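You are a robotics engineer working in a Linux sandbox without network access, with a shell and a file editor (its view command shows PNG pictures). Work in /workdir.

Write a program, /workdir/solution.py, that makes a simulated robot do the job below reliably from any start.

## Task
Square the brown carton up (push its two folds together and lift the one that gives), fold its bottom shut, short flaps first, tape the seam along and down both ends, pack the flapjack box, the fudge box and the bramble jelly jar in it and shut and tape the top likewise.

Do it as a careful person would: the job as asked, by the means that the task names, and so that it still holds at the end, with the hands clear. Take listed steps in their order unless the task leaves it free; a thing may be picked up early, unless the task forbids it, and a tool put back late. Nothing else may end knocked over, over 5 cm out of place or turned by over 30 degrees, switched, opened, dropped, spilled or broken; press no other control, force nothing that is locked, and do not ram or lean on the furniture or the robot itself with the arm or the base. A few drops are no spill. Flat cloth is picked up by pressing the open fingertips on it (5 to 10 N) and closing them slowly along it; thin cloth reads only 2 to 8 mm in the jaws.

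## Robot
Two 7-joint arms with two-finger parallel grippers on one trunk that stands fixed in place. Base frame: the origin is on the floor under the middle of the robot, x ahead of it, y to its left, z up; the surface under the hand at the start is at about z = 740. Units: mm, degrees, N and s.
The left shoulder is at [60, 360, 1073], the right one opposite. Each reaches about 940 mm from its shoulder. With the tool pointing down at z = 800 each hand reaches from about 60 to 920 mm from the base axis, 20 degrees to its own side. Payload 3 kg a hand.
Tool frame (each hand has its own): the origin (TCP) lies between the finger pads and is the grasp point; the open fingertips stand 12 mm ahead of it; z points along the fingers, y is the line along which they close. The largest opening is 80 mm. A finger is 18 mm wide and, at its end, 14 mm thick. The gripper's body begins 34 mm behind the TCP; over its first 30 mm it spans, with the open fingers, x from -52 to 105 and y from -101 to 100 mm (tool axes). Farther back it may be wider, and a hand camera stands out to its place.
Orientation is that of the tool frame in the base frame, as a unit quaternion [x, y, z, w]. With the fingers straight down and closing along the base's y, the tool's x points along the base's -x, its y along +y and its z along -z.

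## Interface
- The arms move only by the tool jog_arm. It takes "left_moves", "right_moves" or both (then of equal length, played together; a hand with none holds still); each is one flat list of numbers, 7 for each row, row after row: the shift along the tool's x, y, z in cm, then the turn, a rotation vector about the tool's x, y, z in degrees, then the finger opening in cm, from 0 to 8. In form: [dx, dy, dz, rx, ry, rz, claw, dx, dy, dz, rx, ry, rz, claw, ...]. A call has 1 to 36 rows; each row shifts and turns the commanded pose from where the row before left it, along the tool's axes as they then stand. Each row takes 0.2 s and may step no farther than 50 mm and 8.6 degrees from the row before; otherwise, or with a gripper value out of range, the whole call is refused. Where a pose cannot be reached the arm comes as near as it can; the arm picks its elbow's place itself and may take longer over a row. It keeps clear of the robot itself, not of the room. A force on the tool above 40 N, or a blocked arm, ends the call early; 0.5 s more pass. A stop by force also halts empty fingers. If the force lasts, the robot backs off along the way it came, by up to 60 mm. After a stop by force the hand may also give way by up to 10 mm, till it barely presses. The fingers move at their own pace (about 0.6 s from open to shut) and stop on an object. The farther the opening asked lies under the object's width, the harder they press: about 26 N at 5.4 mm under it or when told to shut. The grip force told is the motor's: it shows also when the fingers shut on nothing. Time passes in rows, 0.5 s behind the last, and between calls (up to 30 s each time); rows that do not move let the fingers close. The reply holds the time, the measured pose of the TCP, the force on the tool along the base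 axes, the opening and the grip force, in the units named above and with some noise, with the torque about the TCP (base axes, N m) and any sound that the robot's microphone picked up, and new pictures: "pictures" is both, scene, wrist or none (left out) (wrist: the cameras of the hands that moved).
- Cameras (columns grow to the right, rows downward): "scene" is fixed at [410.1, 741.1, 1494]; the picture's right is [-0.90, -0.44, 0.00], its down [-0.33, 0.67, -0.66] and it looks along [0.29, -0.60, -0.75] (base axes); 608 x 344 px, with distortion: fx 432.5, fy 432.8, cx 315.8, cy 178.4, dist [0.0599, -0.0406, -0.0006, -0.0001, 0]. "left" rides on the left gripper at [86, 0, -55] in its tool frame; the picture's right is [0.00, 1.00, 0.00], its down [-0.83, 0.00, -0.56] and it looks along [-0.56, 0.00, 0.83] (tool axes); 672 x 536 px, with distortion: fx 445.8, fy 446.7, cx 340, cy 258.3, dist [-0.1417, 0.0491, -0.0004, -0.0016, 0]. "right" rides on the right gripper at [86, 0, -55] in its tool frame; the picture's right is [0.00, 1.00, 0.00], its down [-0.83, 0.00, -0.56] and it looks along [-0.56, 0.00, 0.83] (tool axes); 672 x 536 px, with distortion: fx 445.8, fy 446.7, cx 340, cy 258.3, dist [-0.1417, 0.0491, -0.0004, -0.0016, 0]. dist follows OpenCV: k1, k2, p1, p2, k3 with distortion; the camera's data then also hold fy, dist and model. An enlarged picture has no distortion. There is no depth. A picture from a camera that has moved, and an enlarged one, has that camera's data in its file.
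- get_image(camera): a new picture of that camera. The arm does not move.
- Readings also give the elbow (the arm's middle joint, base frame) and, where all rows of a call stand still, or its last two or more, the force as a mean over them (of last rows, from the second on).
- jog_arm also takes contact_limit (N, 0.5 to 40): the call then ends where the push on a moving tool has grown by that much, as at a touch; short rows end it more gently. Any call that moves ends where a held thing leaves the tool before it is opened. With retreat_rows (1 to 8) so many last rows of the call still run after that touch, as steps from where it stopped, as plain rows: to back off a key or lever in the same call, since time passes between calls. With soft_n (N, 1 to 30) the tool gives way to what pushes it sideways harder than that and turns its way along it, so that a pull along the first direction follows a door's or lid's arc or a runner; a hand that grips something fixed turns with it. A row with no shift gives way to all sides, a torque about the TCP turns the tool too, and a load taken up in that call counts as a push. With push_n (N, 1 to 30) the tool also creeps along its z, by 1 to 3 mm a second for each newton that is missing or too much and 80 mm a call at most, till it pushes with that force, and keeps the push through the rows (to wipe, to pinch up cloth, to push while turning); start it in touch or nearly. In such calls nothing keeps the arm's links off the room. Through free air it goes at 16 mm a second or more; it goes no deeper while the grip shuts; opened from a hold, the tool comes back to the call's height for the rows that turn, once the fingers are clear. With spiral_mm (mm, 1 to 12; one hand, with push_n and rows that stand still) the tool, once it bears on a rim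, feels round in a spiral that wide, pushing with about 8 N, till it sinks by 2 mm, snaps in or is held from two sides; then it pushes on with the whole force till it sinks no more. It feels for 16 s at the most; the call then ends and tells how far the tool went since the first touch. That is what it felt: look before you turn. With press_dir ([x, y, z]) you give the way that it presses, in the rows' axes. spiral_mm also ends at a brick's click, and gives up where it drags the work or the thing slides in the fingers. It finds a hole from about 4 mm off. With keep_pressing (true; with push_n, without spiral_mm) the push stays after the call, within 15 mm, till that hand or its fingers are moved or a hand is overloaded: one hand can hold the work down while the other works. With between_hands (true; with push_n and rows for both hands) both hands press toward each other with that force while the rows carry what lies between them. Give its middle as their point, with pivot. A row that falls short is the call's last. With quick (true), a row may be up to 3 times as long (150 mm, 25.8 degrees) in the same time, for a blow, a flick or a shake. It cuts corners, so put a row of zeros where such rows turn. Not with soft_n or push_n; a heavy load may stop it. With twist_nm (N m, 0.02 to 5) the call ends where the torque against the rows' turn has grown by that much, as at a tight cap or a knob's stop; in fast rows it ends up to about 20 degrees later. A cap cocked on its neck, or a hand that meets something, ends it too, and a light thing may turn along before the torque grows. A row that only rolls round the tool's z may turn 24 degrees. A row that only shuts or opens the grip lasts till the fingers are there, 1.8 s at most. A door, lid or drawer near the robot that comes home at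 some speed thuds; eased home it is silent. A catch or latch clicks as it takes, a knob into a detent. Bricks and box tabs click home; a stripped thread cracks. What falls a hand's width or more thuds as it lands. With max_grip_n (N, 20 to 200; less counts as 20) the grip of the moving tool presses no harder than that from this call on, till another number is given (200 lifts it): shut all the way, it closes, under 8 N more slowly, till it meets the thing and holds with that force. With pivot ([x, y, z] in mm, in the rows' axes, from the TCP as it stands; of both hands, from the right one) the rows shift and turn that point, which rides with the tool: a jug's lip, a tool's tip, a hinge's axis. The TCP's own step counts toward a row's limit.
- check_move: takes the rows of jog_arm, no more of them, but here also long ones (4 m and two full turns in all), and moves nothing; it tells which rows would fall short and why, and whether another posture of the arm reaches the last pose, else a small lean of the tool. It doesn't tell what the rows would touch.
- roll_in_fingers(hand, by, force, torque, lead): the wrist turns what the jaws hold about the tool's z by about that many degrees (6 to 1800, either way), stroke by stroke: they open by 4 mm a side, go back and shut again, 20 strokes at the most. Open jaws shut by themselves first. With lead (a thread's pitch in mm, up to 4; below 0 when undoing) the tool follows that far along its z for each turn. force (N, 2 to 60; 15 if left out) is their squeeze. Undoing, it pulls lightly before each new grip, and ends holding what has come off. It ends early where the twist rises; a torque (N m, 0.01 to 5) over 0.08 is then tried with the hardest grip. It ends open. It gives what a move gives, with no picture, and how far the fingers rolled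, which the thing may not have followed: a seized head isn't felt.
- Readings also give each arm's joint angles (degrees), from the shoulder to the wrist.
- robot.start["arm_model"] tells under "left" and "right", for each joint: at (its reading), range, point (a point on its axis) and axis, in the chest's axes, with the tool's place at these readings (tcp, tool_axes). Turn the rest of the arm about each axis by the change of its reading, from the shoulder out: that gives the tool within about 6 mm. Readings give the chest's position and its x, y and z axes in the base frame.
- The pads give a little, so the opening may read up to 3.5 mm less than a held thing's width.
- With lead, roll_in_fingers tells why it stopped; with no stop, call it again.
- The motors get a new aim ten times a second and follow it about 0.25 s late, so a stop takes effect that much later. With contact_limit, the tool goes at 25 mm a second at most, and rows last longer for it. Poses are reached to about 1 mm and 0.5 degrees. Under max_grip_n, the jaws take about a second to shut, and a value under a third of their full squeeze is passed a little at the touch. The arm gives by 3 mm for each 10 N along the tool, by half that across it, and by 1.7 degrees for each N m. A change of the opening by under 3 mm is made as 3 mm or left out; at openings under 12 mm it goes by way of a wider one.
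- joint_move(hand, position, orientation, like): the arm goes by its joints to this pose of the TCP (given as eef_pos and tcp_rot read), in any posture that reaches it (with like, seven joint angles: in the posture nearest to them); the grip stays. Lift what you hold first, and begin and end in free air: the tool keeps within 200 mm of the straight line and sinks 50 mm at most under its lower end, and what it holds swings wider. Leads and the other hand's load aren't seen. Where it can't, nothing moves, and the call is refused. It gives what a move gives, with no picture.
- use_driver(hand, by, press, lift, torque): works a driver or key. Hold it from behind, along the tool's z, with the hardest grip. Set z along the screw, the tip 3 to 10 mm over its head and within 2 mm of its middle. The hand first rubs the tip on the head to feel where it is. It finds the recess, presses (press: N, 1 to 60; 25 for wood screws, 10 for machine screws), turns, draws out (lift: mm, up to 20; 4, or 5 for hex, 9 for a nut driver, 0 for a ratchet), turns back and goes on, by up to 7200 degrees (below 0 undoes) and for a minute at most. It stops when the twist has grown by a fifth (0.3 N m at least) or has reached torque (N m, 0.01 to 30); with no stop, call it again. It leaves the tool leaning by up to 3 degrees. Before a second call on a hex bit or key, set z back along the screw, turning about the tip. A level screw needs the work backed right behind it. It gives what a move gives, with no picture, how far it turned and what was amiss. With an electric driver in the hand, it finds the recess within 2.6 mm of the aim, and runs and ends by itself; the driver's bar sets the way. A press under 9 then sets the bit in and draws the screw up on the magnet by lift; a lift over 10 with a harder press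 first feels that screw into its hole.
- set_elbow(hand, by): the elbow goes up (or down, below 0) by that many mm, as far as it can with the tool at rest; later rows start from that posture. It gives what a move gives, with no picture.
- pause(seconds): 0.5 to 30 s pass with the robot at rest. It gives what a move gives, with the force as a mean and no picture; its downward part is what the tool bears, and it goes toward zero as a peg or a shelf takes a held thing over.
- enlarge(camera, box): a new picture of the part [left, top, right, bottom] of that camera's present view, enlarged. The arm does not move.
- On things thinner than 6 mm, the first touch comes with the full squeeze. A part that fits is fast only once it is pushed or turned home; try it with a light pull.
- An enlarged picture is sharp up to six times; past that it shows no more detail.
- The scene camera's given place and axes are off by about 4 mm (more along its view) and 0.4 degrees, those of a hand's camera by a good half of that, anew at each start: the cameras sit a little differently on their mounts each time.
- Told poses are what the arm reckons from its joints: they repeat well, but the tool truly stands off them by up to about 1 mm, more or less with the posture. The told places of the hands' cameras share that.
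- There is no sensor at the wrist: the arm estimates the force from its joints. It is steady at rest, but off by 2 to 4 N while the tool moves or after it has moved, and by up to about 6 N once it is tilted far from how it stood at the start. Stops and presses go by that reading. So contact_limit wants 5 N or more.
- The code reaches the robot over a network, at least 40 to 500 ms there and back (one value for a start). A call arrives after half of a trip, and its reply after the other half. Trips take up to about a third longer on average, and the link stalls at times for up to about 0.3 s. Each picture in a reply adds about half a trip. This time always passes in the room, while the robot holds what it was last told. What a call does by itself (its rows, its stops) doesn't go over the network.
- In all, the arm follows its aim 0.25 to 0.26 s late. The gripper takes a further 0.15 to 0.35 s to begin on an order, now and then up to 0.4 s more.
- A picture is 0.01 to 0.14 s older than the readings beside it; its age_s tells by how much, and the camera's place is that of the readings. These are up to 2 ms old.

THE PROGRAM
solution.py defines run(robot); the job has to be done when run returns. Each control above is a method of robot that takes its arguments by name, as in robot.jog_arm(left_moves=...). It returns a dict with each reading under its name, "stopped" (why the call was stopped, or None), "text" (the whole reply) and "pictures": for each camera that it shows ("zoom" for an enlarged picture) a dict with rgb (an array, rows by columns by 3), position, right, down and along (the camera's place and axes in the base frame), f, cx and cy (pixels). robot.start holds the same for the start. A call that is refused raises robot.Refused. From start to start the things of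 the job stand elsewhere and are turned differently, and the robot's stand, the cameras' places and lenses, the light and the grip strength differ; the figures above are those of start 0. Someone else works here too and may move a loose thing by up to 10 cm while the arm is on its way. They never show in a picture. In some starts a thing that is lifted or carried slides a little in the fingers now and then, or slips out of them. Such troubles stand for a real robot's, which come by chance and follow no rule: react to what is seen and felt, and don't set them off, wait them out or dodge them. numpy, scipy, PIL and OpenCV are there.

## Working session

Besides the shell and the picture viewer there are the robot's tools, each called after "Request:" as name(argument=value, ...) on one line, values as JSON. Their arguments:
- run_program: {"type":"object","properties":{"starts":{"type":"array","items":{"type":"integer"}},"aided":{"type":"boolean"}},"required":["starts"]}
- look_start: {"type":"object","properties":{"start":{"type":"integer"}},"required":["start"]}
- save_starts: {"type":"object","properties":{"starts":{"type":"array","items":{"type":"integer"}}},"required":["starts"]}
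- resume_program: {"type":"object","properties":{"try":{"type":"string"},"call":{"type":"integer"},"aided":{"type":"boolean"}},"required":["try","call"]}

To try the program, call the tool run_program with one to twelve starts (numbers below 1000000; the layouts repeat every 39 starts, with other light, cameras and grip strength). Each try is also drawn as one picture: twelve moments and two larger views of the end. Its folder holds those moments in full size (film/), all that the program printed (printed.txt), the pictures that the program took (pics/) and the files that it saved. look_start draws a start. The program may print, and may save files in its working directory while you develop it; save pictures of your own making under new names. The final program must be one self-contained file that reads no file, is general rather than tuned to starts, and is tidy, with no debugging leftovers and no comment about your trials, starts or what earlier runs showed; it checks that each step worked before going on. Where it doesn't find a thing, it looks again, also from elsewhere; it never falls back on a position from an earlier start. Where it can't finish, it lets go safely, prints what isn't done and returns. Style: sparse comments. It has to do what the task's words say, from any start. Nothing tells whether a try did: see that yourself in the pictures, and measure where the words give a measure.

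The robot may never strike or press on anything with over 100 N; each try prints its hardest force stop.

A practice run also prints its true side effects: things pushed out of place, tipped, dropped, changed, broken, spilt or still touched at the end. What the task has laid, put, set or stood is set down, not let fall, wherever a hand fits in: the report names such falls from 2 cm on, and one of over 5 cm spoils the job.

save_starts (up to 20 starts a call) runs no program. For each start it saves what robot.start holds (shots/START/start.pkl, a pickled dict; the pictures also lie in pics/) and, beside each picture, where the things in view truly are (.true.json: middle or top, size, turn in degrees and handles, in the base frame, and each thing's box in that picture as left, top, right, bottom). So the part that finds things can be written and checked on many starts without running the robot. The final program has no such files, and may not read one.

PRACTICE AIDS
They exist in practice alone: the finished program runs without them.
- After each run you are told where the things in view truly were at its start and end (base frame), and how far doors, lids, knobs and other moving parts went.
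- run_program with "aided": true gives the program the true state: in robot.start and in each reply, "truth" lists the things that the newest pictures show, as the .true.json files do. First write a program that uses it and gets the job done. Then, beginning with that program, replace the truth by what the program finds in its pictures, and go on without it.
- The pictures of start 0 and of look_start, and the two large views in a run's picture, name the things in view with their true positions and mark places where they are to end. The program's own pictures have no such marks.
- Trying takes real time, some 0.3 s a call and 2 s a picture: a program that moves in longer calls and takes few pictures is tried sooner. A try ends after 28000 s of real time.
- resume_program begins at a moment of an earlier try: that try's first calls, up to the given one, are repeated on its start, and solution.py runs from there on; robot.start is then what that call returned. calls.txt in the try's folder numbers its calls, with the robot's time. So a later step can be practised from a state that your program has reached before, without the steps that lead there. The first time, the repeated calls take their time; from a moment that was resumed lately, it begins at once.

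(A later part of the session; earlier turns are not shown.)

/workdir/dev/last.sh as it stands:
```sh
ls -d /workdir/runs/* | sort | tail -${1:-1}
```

```bash
cd /workdir && ls && cat dev/e.py
```

```text
__pycache__
dev
pics
runs
shots
solution.py
src
start0
tmp
def experiment(robot):
    j=start(robot,None if DRY else ('026_start30',11)); b=j.bot
    if DRY: j.board=tplanar('packing board',dyaw=90)
    here=j.board if DRY else tlying()
    def hold(h,lean,p,roll,gap,z):
        R=turn(Y,p)@leaning(h,lean)@turn(Z,roll)
        return here@touching(R,corners((-9,-34,12),(9,34,12)),vec(0,SIDE[h]*(83.5+gap),z),SIDE[h]*Y)
    for lean,p,roll,z in ((66,-60,180,190),(66,0,180,190),(76,0,180,190),(86,0,180,195),(80,30,180,195),(66,-60,0,190),(66,0,0,190),(45,0,0,190),(45,-75,0,170),(45,-50,0,180),(10,0,0,222)):
        plan={h:[hold(h,lean,p,roll,g,z+dz) for g,dz in ((50,60),(15,0),(-6,0),(-6,-7),(8,-7),(50,60))] for h in HANDS}
        try: b.ready([plan],j.room(),dict.fromkeys(HANDS,40))
        except Trouble as e: log('no way',lean,p,roll); continue
        b.move({h:q[1:2] for h,q in plan.items()},dict.fromkeys(HANDS,40),step=30); b.tare()
        b.move({h:q[2:4] for h,q in plan.items()},step=6); j.note('lean %d p %d roll %d'%(lean,p,roll))
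        b.move({h:q[4:] for h,q in plan.items()},step=25)
```

```bash
cd /workdir && cat src/10_geom.py src/20_arm.py
```

```text
"""Square a carton up, shut and tape its bottom, pack three goods, shut and tape its top."""
import itertools

import cv2
import numpy as np
from scipy.optimize import least_squares
from scipy.spatial.transform import Rotation

X, Y, Z = np.eye(3)
HANDS = ('left', 'right')
SIDE = {'left': 1, 'right': -1}
OTHER = {'left': 'right', 'right': 'left'}
inv = np.linalg.inv


class Trouble(Exception):
    pass


# Geometry. A pose is a 4 x 4 matrix; lengths are in mm, angles in degrees.

def vec(*a):
    return np.array(a, float)


def sin(a):
    return np.sin(np.radians(a))


def cos(a):
    return np.cos(np.radians(a))


def unit(v):
    return np.asarray(v, float) / np.linalg.norm(v)


def wrap(a, period=360):
    return (a + period / 2) % period - period / 2


def pose(p=(0, 0, 0), R=np.eye(3)):
    T = np.eye(4)
    T[:3, :3], T[:3, 3] = R, p
    return T


def shift(*p):
    return pose(np.hstack(p))


def turn(axis, angle):
    return pose(R=Rotation.from_rotvec(unit(axis) * np.radians(angle)).as_matrix())


def facing(z, x):
    z = unit(z)
    x = unit(x - z * (z @ x))
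    return pose(R=np.column_stack([x, np.cross(z, x), z]))


def planar(x, y, yaw, z=0):
    return shift(x, y, z) @ turn(Z, yaw)


def yaw_of(T):
    return np.degrees(np.arctan2(T[1, 0], T[0, 0]))


def apply(T, P):
    return np.asarray(P, float) @ T[:3, :3].T + T[:3, 3]


def rotvec(A, B):
    return Rotation.from_matrix(A[:3, :3].T @ B[:3, :3]).as_rotvec()


def blend(A, B, t):
    return pose(A[:3, 3] + t * (B[:3, 3] - A[:3, 3]),
                A[:3, :3] @ Rotation.from_rotvec(t * rotvec(A, B)).as_matrix())


def raised(T, z):
    T = T.copy()
    T[2, 3] = z
    return T


def corners(lo, hi):
    return np.array(list(itertools.product(*zip(lo, hi))), float)


def dense(paths, step, swing):
    """Cuts paths of equal length into steps together; also gives each step's leg."""
    out, legs = {h: [p[0]] for h, p in paths.items()}, [0]
    for k in range(1, len(next(iter(paths.values())))):
        n = max(max(np.linalg.norm(p[k][:3, 3] - p[k - 1][:3, 3]) / step,
                    np.degrees(np.linalg.norm(rotvec(p[k - 1], p[k]))) / swing) for p in paths.values())
        n = max(1, int(np.ceil(n)))
        legs += [k] * n
        for h, p in paths.items():
            out[h] += [blend(p[k - 1], p[k], i / n) for i in range(1, n + 1)]
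    return out, legs


class Box:
    def __init__(self, T, lo, hi):
        self.back, self.lo, self.hi = inv(T), vec(*lo), vec(*hi)

    def distance(self, P):
        P = apply(self.back, P)
        d = np.maximum(self.lo - P, P - self.hi)
        return np.linalg.norm(np.maximum(d, 0), axis=-1) + np.minimum(d.max(-1), 0)


# The arms: kinematics, and the choice of a posture that keeps the links off the room.

LINKS = [(0, 0, 0), (0, 0, -90), (0, 316, 90), (82.5, 0, 90), (-82.5, 384, -90), (0, 0, 90), (88, 0, 90)]
SIGNS = {'left': vec(-1, 1, -1, -1, -1, -1, -1), 'right': vec(1, 1, 1, -1, 1, -1, 1)}
ZERO = vec(0, 0, 0, 0, 0, 180, 0)
LOWEST, HIGHEST = vec(-164, -99, -164, 6, -164, -33, -209), vec(164, 99, 164, 174, 164, 179, 119)
FLANGE = 207
# Balls round the links: link, centre, radius.
BALLS = np.array([
    (1, 0, -120, 0, 62), (1, 0, -170, 0, 62), (2, 0, 0, -100, 62), (2, 0, 0, -55, 57), (2, 82, 60, 0, 56),
    (2, 82, 20, 0, 56), (3, 0, 0, 20, 56), (3, 0, 0, 60, 56), (3, -82, 95, 0, 58), (3, -82, 55, 0, 56),
    (4, 0, 0, -220, 56), (4, 0, 50, -180, 46), (4, 0, 80, -130, 36), (4, 0, 85, -70, 40), (4, 0, 82, 0, 52),
    (4, 0, 30, 0, 52), (5, 0, 0, 9, 52), (5, 88, 35, 0, 48), (5, 88, -15, 0, 48), (5, 45, 0, 0, 50)], float)
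HAND_BALLS = np.array([(0, 0, -130, 48), (0, 0, -165, 46), (0, -62, -128, 26), (0, 90, -115, 15), (88, 0, -64, 20),
                       (-41, 0, -62, 18)] + [(0, y, z, 21) for y in range(-80, 81, 40) for z in (-54, -88)], float)
RADII = np.r_[BALLS[:, 4], HAND_BALLS[:, 3]]
SEEDS = np.array([(a, b, c, 100, e, 70, -45) for a in (-70, -35, 0, 35, 70, 100) for b in (-25, 25, 60)
                  for c in range(-90, 91, 30) for e in (0, 80, -80)], float)


class Arm:
    def __init__(self, hand, shoulder):
        self.sign, self.shoulder = SIGNS[hand], shoulder

    def frames(self, Q):
        Q = np.radians(np.atleast_2d(Q) * self.sign + ZERO)
        T, out = shift(self.shoulder), np.zeros((len(Q), 7, 4, 4))
        for j, (a, d, twist) in enumerate(LINKS):
            M = np.tile(np.eye(4), (len(Q), 1, 1))
            M[:, 0, 0] = M[:, 1, 1] = np.cos(Q[:, j])
            M[:, 1, 0] = np.sin(Q[:, j])
            M[:, 0, 1] = -M[:, 1, 0]
            T = out[:, j] = T @ (turn(X, twist) @ shift(a, 0, d)) @ M
        return out

    def solve(self, Q, goal, rounds=3):
        """Least joint motion from each posture to the goal, as the robot does it in a jog."""
        Q = np.array(np.atleast_2d(Q), float)
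        for k in range(rounds + 1):
            T = self.frames(Q)
            tcp = T[:, 6, :3, 3] + FLANGE * T[:, 6, :3, 2]
            R = T[:, 6, :3, :3] * [-1, -1, 1]
            e = np.c_[(goal[:3, 3] - tcp) / 1000, Rotation.from_matrix(goal[:3, :3] @ R.transpose(0, 2, 1)).as_rotvec()]
            if k == rounds:
                return Q, 1000 * np.linalg.norm(e[:, :3], axis=1) + np.degrees(np.linalg.norm(e[:, 3:], axis=1))
            axes = T[:, :, :3, 2] * self.sign[:, None]
            Jt = np.concatenate([np.cross(axes, tcp[:, None] - T[:, :, :3, 3]) / 1000, axes], 2)
            d = (Jt @ np.linalg.solve(Jt.transpose(0, 2, 1) @ Jt + 2e-5 * np.eye(6), e[..., None]))[..., 0]
            Q += np.degrees(d * np.minimum(1, .35 / (np.abs(d).max(1, keepdims=True) + 1e-9)))

    def balls(self, Q):
        T = self.frames(Q)[:, BALLS[:, 0].astype(int)]
        return np.einsum('nkij,kj->nki', T[:, :, :3, :3], BALLS[:, 1:4]) + T[:, :, :3, 3]

    def postures(self, goal):
        Q, miss = self.solve(SEEDS, goal, 22)
        middle = (LOWEST + HIGHEST) / 2
        Q = wrap(Q - middle) + middle
        Q = Q[(miss < .5) & (slack(Q) > 2)]
        return Q[np.unique(np.round(Q / 12), axis=0, return_index=True)[1]]

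    def clearance(self, Q, boxes):
        P = self.balls(Q)
        return (np.min([b.distance(P) for b in boxes], 0) - BALLS[:, 4]).min(1)

    def body(self, Q, T):
        hand = apply(T, HAND_BALLS[:, :3])
        return np.concatenate([self.balls(Q), np.broadcast_to(hand, (len(Q),) + hand.shape)], 1)

    def follow(self, Q, path, boxes):
        """How well the path goes from each posture (1 is at ease, under 0 fails), and the joints at its corners."""
        worst, track = np.ones(len(Q)), [Q]
        poses, legs = dense({0: path}, 60, 12)
        for T, leg in zip(poses[0], legs):
            after, miss = self.solve(Q, T)
            worst = np.min([worst, self.clearance(after, boxes) / 40, slack(after) / 20, (after[:, 3] - 22) / 15,
                            (45 - np.abs(after - Q).max(1)) / 15, np.where(miss > 1, -miss, 1)], 0)
            Q = after
            track[leg:] = [Q]
        return worst, np.stack(track, 1)


def gap_between(A, B):
    """Least distance of two arms' balls, moment by moment."""
    return (np.linalg.norm(A[..., :, None, :] - B[..., None, :, :], axis=-1) - RADII[:, None] - RADII).min((-1, -2))


def slack(Q):
    return np.minimum(Q - LOWEST, HIGHEST - Q).min(-1)
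```

```bash
cd /workdir && cat src/30_bot.py src/50_job.py dev/hook.py
```

```text
class Bot:
    """The robot's controls in terms of poses in the base frame."""

    def __init__(self, robot):
        self.robot, self.now = robot, robot.start
        self.arm = {h: Arm(h, vec(60, 360 * SIDE[h], 1073)) for h in HANDS}
        self.aim = {h: self.measured(h) for h in HANDS}
        self.opening = {h: self.width(h) for h in HANDS}
        self.bias = {h: np.zeros(3) for h in HANDS}

    def call(self, name, **args):
        reply = getattr(self.robot, name)(**args)
        if 'left_eef_pos' in reply:
            self.now = reply
        return reply

    def measured(self, h):
        return pose(self.now[h + '_eef_pos'], Rotation.from_quat(self.now[h + '_tcp_rot']).as_matrix())

    def width(self, h):
        return self.now[h + '_gripper_width']

    def joints(self, h):
        return vec(*self.now[h + '_joint angles'])

    def force(self, h):
        return vec(*self.now[h + '_contact_force']) - self.bias[h]

    def wait(self, seconds):
        self.call('pause', seconds=float(seconds))

    def tare(self):
        self.bias = {h: vec(*self.now[h + '_contact_force']) for h in HANDS}

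    def move(self, paths, grip=None, step=45, swing=8, **options):
        """Plays the paths together. False if a touch that was asked for ended it early."""
        self.opening.update(grip or {})
        count = max(len(p) for p in paths.values())
        paths = {h: [self.aim[h]] + list(p) + [p[-1]] * (count - len(p)) for h, p in paths.items()}
        poses, legs = dense(paths, step, swing)
        for first in range(0, len(legs) - 1, 36):
            last = min(first + 36, len(legs) - 1)
            rows = {h + '_moves': [float(v) for A, B in zip(p[first:last], p[first + 1:last + 1])
                                   for v in (*apply(inv(A), B[:3, 3]) / 10, *np.degrees(rotvec(A, B)),
                                             min(8, self.opening[h] / 10))] for h, p in poses.items()}
            reply = self.call('jog_arm', **rows, **options)
            short = any('out of reach' in key for key in reply)
            for h, p in poses.items():
                self.aim[h] = self.measured(h) if reply['stopped'] or short else p[last]
            if short:
                raise Trouble('a hand did not reach its place')
            if reply['stopped']:
                if 'as much as was asked' in reply['stopped']:
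                    return False
                raise Trouble('a move was stopped: ' + reply['stopped'])
        return True

    def go(self, h, *path, grip=None, **options):
        return self.move({h: path}, None if grip is None else {h: grip}, **options)

    def ways(self, h, path, boxes):
        """Ways to begin a path: score, cost, the posture to swing to (None: jog there), balls along the path."""
        arm, here, found = self.arm[h], self.joints(h), []
        if path is None:
            return [(1, 0, None, arm.body(here[None], self.aim[h]))]

        def add(score, cost, joints, track):
            if score > 0:
                found.append((score, cost, joints, np.array([arm.body(q[None], T)[0] for q, T in zip(track, path)])))

        score, track = arm.follow(here[None], [self.aim[h]] + path, boxes)
        add(score[0], 0, None, track[0, 1:])
        Q = arm.postures(path[0])
        if len(Q):
            score, track = arm.follow(Q, path, boxes)
            for t in np.linspace(.1, .9, 9):
                score = np.minimum(score, arm.clearance(here + t * (Q - here), boxes) / 15)
            cost = .1 + np.linalg.norm(Q - here, axis=1) / 1400
            for i in np.argsort(2 * cost - score)[:20:2]:
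                add(score[i], cost[i], Q[i], track[i])
        return found

    def choose(self, plan, boxes):
        """The score of a plan (a path for one hand or both), and the posture in which each hand begins it."""
        best = -np.inf, 0, None
        for a, b in itertools.product(*[self.ways(h, plan.get(h), boxes) for h in HANDS]):
            if min(a[0], b[0]) - a[1] - b[1] > best[0]:
                n = min(len(a[3]), len(b[3])) if len(plan) == 2 else None
                score = min(a[0], b[0], gap_between(a[3][:n], b[3][:n]).min() / 35)
                if score > 0 and score - a[1] - b[1] > best[0]:
                    best = score - a[1] - b[1], score, dict(zip(HANDS, (a[2], b[2])))
        return best[1:]

    def ready(self, plans, boxes, grip=None):
        """Takes the first plan that goes easily, else the best, and brings the hands to its start. Gives its number."""
        tried = []
        for plan in plans:
            tried.append(self.choose(plan, boxes))
            if tried[-1][0] > .55:
                break
        k = int(np.argmax([score for score, _ in tried]))
        (score, joints), plan = tried[k], plans[k]
        self.note('ready', k, [round(float(t[0]), 2) for t in tried], joints and [q if q is None else q.round() for q in joints.values()])
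        if score <= 0:
            raise Trouble('the arms have no posture for their next move')
        for h in plan:
            if joints[h] is not None and not self.swing_to(h, plan[h][0], joints[h]):
                raise Trouble('the %s arm found no way to its next move' % h)
        jogs = {h: path[:1] for h, path in plan.items() if joints[h] is None}
        if jogs:
            self.move(jogs, grip)
        self.opening.update(grip or {})
        return k

    def swing_to(self, h, T, joints):
        try:
            reply = self.call('joint_move', hand=h, position=T[:3, 3].tolist(), like=joints.tolist(),
                              orientation=Rotation.from_matrix(T[:3, :3]).as_quat().tolist())
        except self.robot.Refused:
            return False
        self.aim[h] = self.measured(h) if reply['stopped'] else T
        if reply['stopped']:
            raise Trouble('a move was stopped: ' + reply['stopped'])
        return True

    def note(self, *a):
        pass


# The carton: inner half length and half width, half heights of the walls, flap length, card thickness.
LENGTH, WIDTH, LONG_WALL, SHORT_WALL, FLAP, CARD = 115, 80, 50.5, 47, 80, 3.5
# Fingers down, camera to the hand's own side.
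OUTWARD = {h: facing(-Z, SIDE[h] * Y) for h in HANDS}
# From the fingertips' edge on the side away from the camera to the TCP.
FROM_EDGE = shift(9, 0, -12)


def leaning(h, angle):
    """Fingers down and inward, the wrist leaning to the hand's own side."""
    return turn(X, -SIDE[h] * angle) @ OUTWARD[h]


def touching(R, tips, point, normal):
    """The pose turned like R whose tips lie round the point, the nearest of them on the plane."""
    tips = apply(R, tips)
    middle = tips.mean(0)
    return shift(point - middle - normal * ((tips - middle) @ normal).min()) @ R


class Job:
    def __init__(self, robot):
        self.bot = Bot(robot)
        self.board = self.station = self.gun = None
        self.goods = {}

    def room(self):
        B = self.board
        boxes = [Box(B, (-335, -2000, -800), (2000, -450, 2000)), Box(B, (-2000, -2000, -800), (2000, -620, 2000)),
                 Box(B, (-200, -450, -800), (900, 460, 0)), Box(B, (-1500, 470, -800), (20, 2000, 28)),
                 Box(B, (-440, 590, 0), (-120, 920, 180)), Box(B, (480, -500, 0), (900, 500, 850)),
                 Box(B @ shift(215, 0, -12) @ turn(Y, -58), (0, -60, -200), (310, 400, 0)),
                 Box(B, (-160, -380, 0), (160, -230, 45)), Box(B, (-170, 220, 0), (170, 460, 50)),
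                 Box(np.eye(4), (-200, -170, 0), (110, 170, 1300))]
        return boxes

    def both(self, make, *values):
        return {h: [make(h, *np.atleast_1d(v)) for v in values] for h in HANDS}

    def lift_hands(self, hands=HANDS, height=330):
        bot = self.bot
        bot.move({h: [raised(bot.aim[h], max(bot.aim[h][2, 3], self.board[2, 3] + height))] for h in hands})

    def square_up(self, flat, goal):
        """flat, goal: on the board under the crease between the two walls that lie below."""
        bot = self.bot

        def fold(h, angle, squeeze, lift=0):
            frame = blend(flat, goal, np.interp(angle, [6, 70], [0, 1])) @ shift(0, 0, lift)
            if h == 'right':
                lean = np.interp(angle, [33, 86], [0, 36])
                y = -2 * WIDTH - CARD * sin(angle) + squeeze
                return frame @ shift(0, y, 2 + 18 * sin(lean)) @ leaning(h, lean) @ FROM_EDGE
            # The near finger pushes the fold; the far one steps on to the upper wall and takes over.
            tilt = np.interp(angle, [54, 68, 78, 86, 110], [0, 15, 15, 7.5, 0])
            depth = np.interp(angle, [54, 64, 78, 86, 110, 132], [5, 9, 9, 12, 3, 2])
            yaw = np.interp(angle, [68, 78], [0, -20])
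            y, z = 2 * LENGTH * cos(angle) + CARD * sin(min(angle, 90)), 2 * CARD + 2 * LENGTH * sin(angle)
            return frame @ shift(-30, y - squeeze, z - depth) @ turn(Z, yaw) @ turn(Y, -tilt) @ OUTWARD[h] @ shift(9, 30, -12)

        steps = [(0, 10), (6, 10), (13, 6), (28, 3), (42, 2), (54, 2), (61, 1), (68, 1), (73, 1), (78, 1), (86, 0)]
        plan = self.both(fold, (0, -9, 150), (0, -9, 20), (0, -9), *steps)
        over = [fold('left', a, 0) for a in (93, 101, 110, 118, 125, 132)]
        away = [fold('right', 86, -15, 10), fold('right', 86, -120, 230)]
        bot.ready([{'left': plan['left'] + over, 'right': plan['right'] + away}], self.room(), dict.fromkeys(HANDS, 60))
        bot.move({h: p[1:3] for h, p in plan.items()}, dict.fromkeys(HANDS, 60), step=25)
        bot.tare()
        bot.move({h: p[3:5] for h, p in plan.items()}, step=5)
        self.note('lift')
        bot.move({h: p[5:-1] for h, p in plan.items()}, step=12, swing=4)
        self.note('swung')
        bot.move({h: p[-1:] for h, p in plan.items()}, step=12, swing=4)
        self.note('open')
        bot.go('right', *away, step=30)
        self.note('alone')
        for k in (0, 3):
            bot.go('left', *over[k:k + 3], step=12)
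            self.note('over')
        bot.wait(14)
        bot.go('left', *over[-2::-1], fold('left', 90, -2, 12), fold('left', 88, -30, 30), fold('left', 88, -130, 60), step=20)
        self.note('rest')

    def quarter_turn(self, here, there, start, shut):
        """Squeezes the long walls and tips the carton away by 90 degrees, from `start`."""
        bot = self.bot
        hull = corners((-LENGTH - CARD, 0, -LONG_WALL - (CARD if shut else FLAP)), (LENGTH + CARD, 0, LONG_WALL + FLAP))

        def hold(h, t, lift, gap, up=0):
            height = lift - apply(turn(Y, start + 90 * t), hull)[:, 2].min()
            return (blend(here, there, t) @ shift(0, 0, height + up) @ turn(Y, 90 * t - 75)
                    @ shift(0, SIDE[h] * (WIDTH + CARD + gap), 22) @ leaning(h, 66) @ turn(Z, 180) @ shift(-9, 0, -12))

        turning = [(t, 8, -6) for t in np.linspace(0, 1, 13)]
        plan = self.both(hold, (0, 0, 70, 150), (0, 0, 30), (0, 0, -6), *turning, (1, 0, -6), (1, 0, 8), (1, 0, 30, 20),
                         (1, 0, 70, 200))
        bot.ready([plan], self.room(), dict.fromkeys(HANDS, 40))
        bot.move({h: p[1:2] for h, p in plan.items()}, dict.fromkeys(HANDS, 40), step=30)
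        bot.tare()
        bot.move({h: p[2:3] for h, p in plan.items()}, step=8)
        self.note('squeezed')
        for a, b in ((3, 7), (7, 10), (10, 13), (13, -4)):
            if getattr(self, 'between', 0):
                bot.move({h: p[a:b] for h, p in plan.items()}, step=20, swing=4, between_hands=True, push_n=12)
            else:
                bot.move({h: p[a:b] for h, p in plan.items()}, step=20, swing=4)
            self.note('turned')
        bot.move({h: p[-4:-2] for h, p in plan.items()}, step=5)
        self.note('down')
        bot.move({h: p[-2:] for h, p in plan.items()}, step=35)

    def on_long_flap(self, frame, h, angle, r, gap, R):
        """The hand with its tips on its long flap: outside for a gap over zero, else inside."""
        s, face = SIDE[h], 1 if gap >= 0 else -1
        along, normal = vec(0, -s * sin(angle), cos(angle)), vec(0, s * cos(angle), sin(angle))
        point = vec(0, s * WIDTH, LONG_WALL) + r * along + (gap + CARD * (face > 0)) * normal
        return frame @ touching(R, [(-9, 0, 12), (9, 0, 12)], point, face * normal)

    def spread_long_flaps(self, frame):
        """frame: the middle of the tube. The hands need the room."""
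        bot = self.bot

        def press(h, angle, gap=.01, lift=0):
            return shift(0, 0, lift) @ self.on_long_flap(frame, h, -angle, 58, -gap, leaning(h, 18))

        plan = self.both(press, (0, 12, 70), (0, 12), *range(0, 106, 15))
        bot.ready([plan], self.room(), dict.fromkeys(HANDS, 60))
        bot.move({h: p[1:2] for h, p in plan.items()}, dict.fromkeys(HANDS, 60), step=25)
        bot.tare()
        bot.move({h: p[2:7] for h, p in plan.items()}, step=12)
        self.note('spread')
        bot.move({h: p[7:] for h, p in plan.items()}, step=12)
        self.note('spread')
        bot.wait(3)
        bot.move(self.both(press, 80, 60, 40, (30, 10, 90)), step=25)
        self.note('rest')

    def fold_short_flaps(self, frame, beyond):
        """Each flap is bent past shut and held, so that it stays down."""
        bot = self.bot

        def press(h, angle, gap=0, lift=0):
            end = 1 if h == far else -1
            along, normal = vec(-end * sin(angle), 0, cos(angle)), vec(end * cos(angle), 0, sin(angle))
            r = np.interp(angle, [0, 45, 90, 135], [62, 52, 38, 36])
            point = vec(end * LENGTH, 0, SHORT_WALL + lift) + r * along + (CARD + gap) * normal
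            if h == far:
                R = turn(Y, -np.interp(angle, [0, 70], [20, 0])) @ facing(-Z, -X)
                return frame @ touching(R, corners((-9, -14, 12), (9, 14, 12)), point, normal)
            finger = corners((-9, 40 * SIDE[h], 12), (9, 54 * SIDE[h], 12))
            return frame @ touching(turn(Y, -30) @ leaning(h, 18), finger, point, normal)

        plans = []
        for far in ('right', 'left'):
            plans.append(self.both(press, (0, 25, 90), (0, 25), *range(0, 121, 10), beyond))
        k = bot.ready(plans, self.room())
        far, plan = ('right', 'left')[k], plans[k]
        bot.move({h: p[1:2] for h, p in plan.items()}, {far: 0, OTHER[far]: 80}, step=20)
        bot.tare()
        for k in (6, 11, 14, 16):
            bot.move({h: p[{6: 2, 11: 6, 14: 11, 16: 14}[k]:k] for h, p in plan.items()}, step=12)
            self.note('short')
        for wait in (2, 8, 15):
            bot.wait(wait)
            self.note('held')
            bot.move(self.both(press, 110, 90, 70, 50), step=20)
            self.note('rest')
            if wait < 15:
                bot.move(self.both(press, 70, 90, 110, beyond), step=20)
        bot.move(self.both(press, (50, 10, 130)))

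    def note(self, tag):
        pass


# ---------------------------------------------------------------- dev hooks
import os, pickle, time, re
np.set_printoptions(precision=1, suppress=True, linewidth=200)
LOG=open('log.txt','w'); os.makedirs('st',exist_ok=True)
def log(*a): print(*a,file=LOG,flush=True)
def ii(v): return '('+','.join('%d'%round(float(a)) for a in v)+')'
DRY='tmp/dry' in os.getcwd()
TR={}; DEV={'n':0,'job':None,'t0':time.time()}
def take(r):
    t=r.get('truth')
    if t:
        for a in (t['things'] if isinstance(t,dict) else t): TR[a['name'].replace('brown carton ','')]=a
_call=Bot.call
def call(self,name,**kw):
    save(); DEV['n']+=1
    r=_call(self,name,**kw); take(r)
    std=('time','eef_pos','tcp_rot','contact_force','wrist_torque','gripper_width','grasp_force','joint angles','elbow','chest','text','pictures','truth','stopped','arm_model','joints allow','so far','mean force')
    extra={k:v for k,v in r.items() if not any(t in k for t in std)}
    if r.get('stopped') or extra: log('  !',DEV['n'],name,(r.get('stopped') or '')[:110],str(extra)[:300])
    return r
Bot.call=call
def save():
    j=DEV['job']
    if j: pickle.dump((DEV['n'],j.bot.aim,j.bot.opening,j.bot.bias,TR,{k:v for k,v in j.__dict__.items() if k not in('bot','eyes')}),open('st/%d.pkl'%DEV['n'],'wb'))
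def start(robot,res=None):
    j=Job(robot)
    if res:
        DEV['n'],j.bot.aim,j.bot.opening,j.bot.bias,T,d=pickle.load(open('/workdir/runs/%s/st/%d.pkl'%res,'rb')); TR.update(T); j.__dict__.update(d)
    else:
        import glob,json
        m=re.search(r'start(\d+)',os.getcwd())
        if m:
            DEV['start']=int(m.group(1))
            for f in glob.glob('/workdir/shots/%d/pics/*.true.json'%(DEV['start']%39)): take({'truth':json.load(open(f))})
    take(robot.start); DEV['job']=j
    return j
def tplanar(name,z=752,dyaw=0):
    t=[v for k,v in TR.items() if k.endswith(name)][0]; return planar(*t['centre'][:2],t['yaw']+dyaw,z)
def tcarton():
    f=vec(*TR['brown carton']['centre'])
    for a,b in (('front top flap','front bottom flap'),('back top flap','back bottom flap')):
        if a in TR and b in TR: pass
    return f
def note(self,tag):
    b=self.bot; c=TR.get('brown carton',{}); Bi=inv(self.board)
    s=' '.join('%s e%s F%s'%(h[0],ii(b.measured(h)[:3,3]-b.aim[h][:3,3]),ii(b.force(h))) for h in HANDS)
    w=' '.join('%s%s'%(n[:2],ii(apply(Bi,TR[n]['centre']))) for n in ('brown carton','back wall') if n in TR)
    log(DEV['n'],'%.0fs'%b.now['time'],tag,s,'|',w,c.get('yaw'),c.get('tilt'),' '.join(''.join(w[0] for w in n.split())+'=%.0f'%t['now'] for n,t in sorted(TR.items()) if 'now' in t and abs(t['now'])>1 and n!='back wall'))
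Job.note=note
Bot.note=lambda self,*a: log('   ',*a)
def run(robot):
    try: experiment(robot)
    except Exception:
        import traceback; log(traceback.format_exc())
    save(); log('end call',DEV['n'],'real %.0f s'%(time.time()-DEV['t0']))
def tlying():
    f,bk=vec(*TR['brown carton']['centre']),vec(*TR['back wall']['centre'])
    d=vec(*TR['front top flap']['centre'])-TR['front bottom flap']['centre']
    return planar(*(f+bk)[:2]/2,np.degrees(np.arctan2(d[1],d[0])),752)
def tflaps(j): log('    ',{k:ii(apply(inv(j.board),v['centre'])) for k,v in TR.items() if 'flap' in k and 'front' in k})
```

Request:
resume_program(try="026_start30", call=11, aided=true)

```text
start 30: the program ran to its end; ended at 130 s after 40 calls; force stops 2, the hardest at 46 N; side effects: none; picture: runs/027_start30/film.png
truly, at the start (base frame, mm): brown carton middle [632.0, 126.0, 754.0], turned -90.0 degrees; flapjack box middle [642.0, 387.0, 772.0], turned 146.0 degrees; brown carton inside top [587.0, 126.0, 835.0], turned -90.0 degrees; fudge box middle [484.0, 296.0, 770.0], turned 45.0 degrees; bramble jelly jar middle [773.0, 326.0, 783.0], turned 125.0 degrees; brown carton back wall middle [632.0, -34.0, 763.0], turned to 178.0 degrees (shut 90.0, open 0.0); brown carton back bottom flap middle [541.0, -34.0, 763.0], turned to 0.0 degrees (shut 90.0, open 0.0); brown carton back top flap middle [723.0, -34.0, 763.0], turned to 0.0 degrees (shut 90.0, open 0.0); packing board middle [632.0, 26.0, 746.0], turned -90.0 degrees; brown carton front bottom flap middle [541.0, 126.0, 754.0], turned to 0.0 degrees (shut 90.0, open 0.0); brown carton left wall middle [632.0, 161.0, 760.0], turned to 2.0 degrees (shut 90.0, open 0.0); brown carton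 front top flap middle [723.0, 126.0, 754.0], turned to 0.0 degrees (shut 90.0, open 0.0); brown carton left bottom flap middle [545.0, 161.0, 760.0], turned to 0.0 degrees (shut 90.0, open 0.0); brown carton left top flap middle [719.0, 161.0, 760.0], turned to 0.0 degrees (shut 90.0, open 0.0); blue tape gun middle [636.0, -277.0, 781.0], turned 5.0 degrees; apple middle [398.0, 754.0, 827.0], turned -160.0 degrees
truly, at the end (base frame, mm): brown carton middle [697.0, 108.0, 754.0], turned -92.0 degrees; flapjack box middle [642.0, 387.0, 772.0], turned 146.0 degrees; brown carton inside top [653.0, 109.0, 835.0], turned -92.0 degrees; fudge box middle [484.0, 296.0, 770.0], turned 45.0 degrees; bramble jelly jar middle [773.0, 326.0, 783.0], turned 125.0 degrees; brown carton back bottom flap middle [604.0, 32.0, 896.0], turned to 1.5 degrees (shut 90.0, open 0.0); brown carton back wall middle [695.0, 29.0, 897.0], turned to 119.6 degrees (shut 90.0, open 0.0); brown carton left bottom flap middle [612.0, 187.0, 826.0], turned to 1.5 degrees (shut 90.0, open 0.0); brown carton left wall middle [700.0, 185.0, 826.0], turned to 60.4 degrees (shut 90.0, open 0.0); brown carton right bottom flap middle [605.0, -45.0, 824.0], turned to 0.1 degrees (shut 90.0, open 0.0); brown carton right wall middle [692.0, -48.0, 824.0], turned to 60.4 degrees (shut 90.0, open 0.0); brown carton back top flap middle [786.0, 26.0, 897.0], turned to 0.0 degrees (shut 90.0, open 0.0); brown carton left top flap middle [787.0, 182.0, 826.0], turned to 0.0 degrees (shut 90.0, open 0.0); brown carton right top flap middle [780.0, -50.0, 825.0], turned to 1.2 degrees (shut 90.0, open 0.0); brown carton front bottom flap middle [606.0, 111.0, 754.0], turned to 0.4 degrees (shut 90.0,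 open 0.0); blue tape gun middle [642.0, -296.0, 781.0], turned 4.0 degrees
truly, parts that move: brown carton back wall turns from 90 (shut) to 0 (open) degrees: 178 at the start, 46.7 to 178 on the way, 119.6 at the end; brown carton back bottom flap turns from 90 (shut) to 0 (open) degrees: 0 at the start, 0 to 3.6 on the way, 1.5 at the end; brown carton back top flap turns from 90 (shut) to 0 (open) degrees: 0 at the start, 0 to 0 on the way, 0 at the end; brown carton front bottom flap turns from 90 (shut) to 0 (open) degrees: 0 at the start, 0 to 0.4 on the way, 0.4 at the end; brown carton left wall turns from 90 (shut) to 0 (open) degrees: 2 at the start, 2 to 133.3 on the way, 60.4 at the end; brown carton front top flap turns from 90 (shut) to 0 (open) degrees: 0 at the start, 0 to 0.3 on the way, 0.2 at the end; brown carton left bottom flap turns from 90 (shut) to 0 (open) degrees: 0 at the start, 0 to 1.6 on the way, 1.5 at the end; brown carton left top flap turns from 90 (shut) to 0 (open) degrees: 0 at the start, 0 to 0 on the way, 0 at the end
```

```bash
cd /workdir && cat $(sh dev/last.sh)/log.txt
```

```text
    ready 0 [0.9] [None, array([ 32.,  15., -22., 128., 110.,  66., -23.])]
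15 58s lean 66 p -60 roll 180 l e(0,6,2) F(0,11,9) r e(1,-6,4) F(-2,-10,8) | br(0,85,118) ba(2,-78,119) -102.0 90 lw=90
    ready 0 [0.78] [None, None]
19 65s lean 66 p 0 roll 180 l e(1,6,-1) F(0,11,0) r e(2,-6,1) F(1,-9,0) | br(0,85,118) ba(2,-78,119) -89.0 90 lw=90
    ready 0 [0.6] [None, array([ 29.,  24., -26., 115.,  91.,  84.,  45.])]
24 72s lean 76 p 0 roll 180 l e(1,7,1) F(0,11,6) r e(2,-6,5) F(0,-12,7) | br(1,86,118) ba(3,-78,119) -88.0 90 lw=90
    ready 0 [0.38] [None, None]
28 78s lean 86 p 0 roll 180 l e(1,7,2) F(-2,10,6) r e(1,-6,4) F(-1,-12,7) | br(2,85,118) ba(3,-78,119) -90.0 90 lw=90
    ready 0 [0.53] [None, array([ 31.,  29., -30., 111.,  92.,  95.,  74.])]
33 87s lean 80 p 30 roll 180 l e(1,6,2) F(-1,13,7) r e(2,-6,3) F(1,-11,8) | br(3,85,118) ba(5,-79,119) -91.0 90 lw=90
    ready 0 [0.28] [array([ -73.,   80.,   84.,  138.,   -2.,    4., -150.]), array([  61.,   22.,  -54.,  129.,  116.,   75., -200.])]
  ! 35 joint_move stopped (left hand): the force on the tool passed its limit at 40 N (the readings are from after the stop); th {}
no way 66 -60 0
    ready 0 [0.92] [None, array([  38.,   21.,  -33.,  115.,   85.,   77., -131.])]
  ! 37 jog_arm stopped in row 5 (left hand): the force on the tool passed its limit at 46 N (the readings are from after the  {}
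no way 66 0 0
    ready 0 [0.92] [None, None]
40 107s lean 45 p 0 roll 0 l e(1,0,-1) F(1,1,1) r e(0,0,0) F(-1,-2,-1) | br(64,23,85) ba(63,-139,110) -90.0 46 lbf=2 lw=54
    ready 0 [0.0] None
no way 45 -75 0
    ready 0 [0.37] [array([ -67.,   54.,   80.,  143.,   -3.,  -15., -122.]), None]
45 117s lean 45 p -50 roll 0 l e(-1,0,0) F(0,-1,0) r e(0,0,0) F(0,1,1) | br(66,75,2) ba(65,-6,144) -90.0 0 bbf=4 lbf=2 lw=59
    ready 0 [0.88] [None, array([ 35.,  13., -16., 107.,  15.,  58., -78.])]
50 129s lean 10 p 0 roll 0 l e(0,0,1) F(-1,0,0) r e(0,0,0) F(-2,-1,-1) | br(65,82,2) ba(63,3,145) -92.0 0 bbf=2 lbf=2 lw=60
end call 51 real 197 s
```

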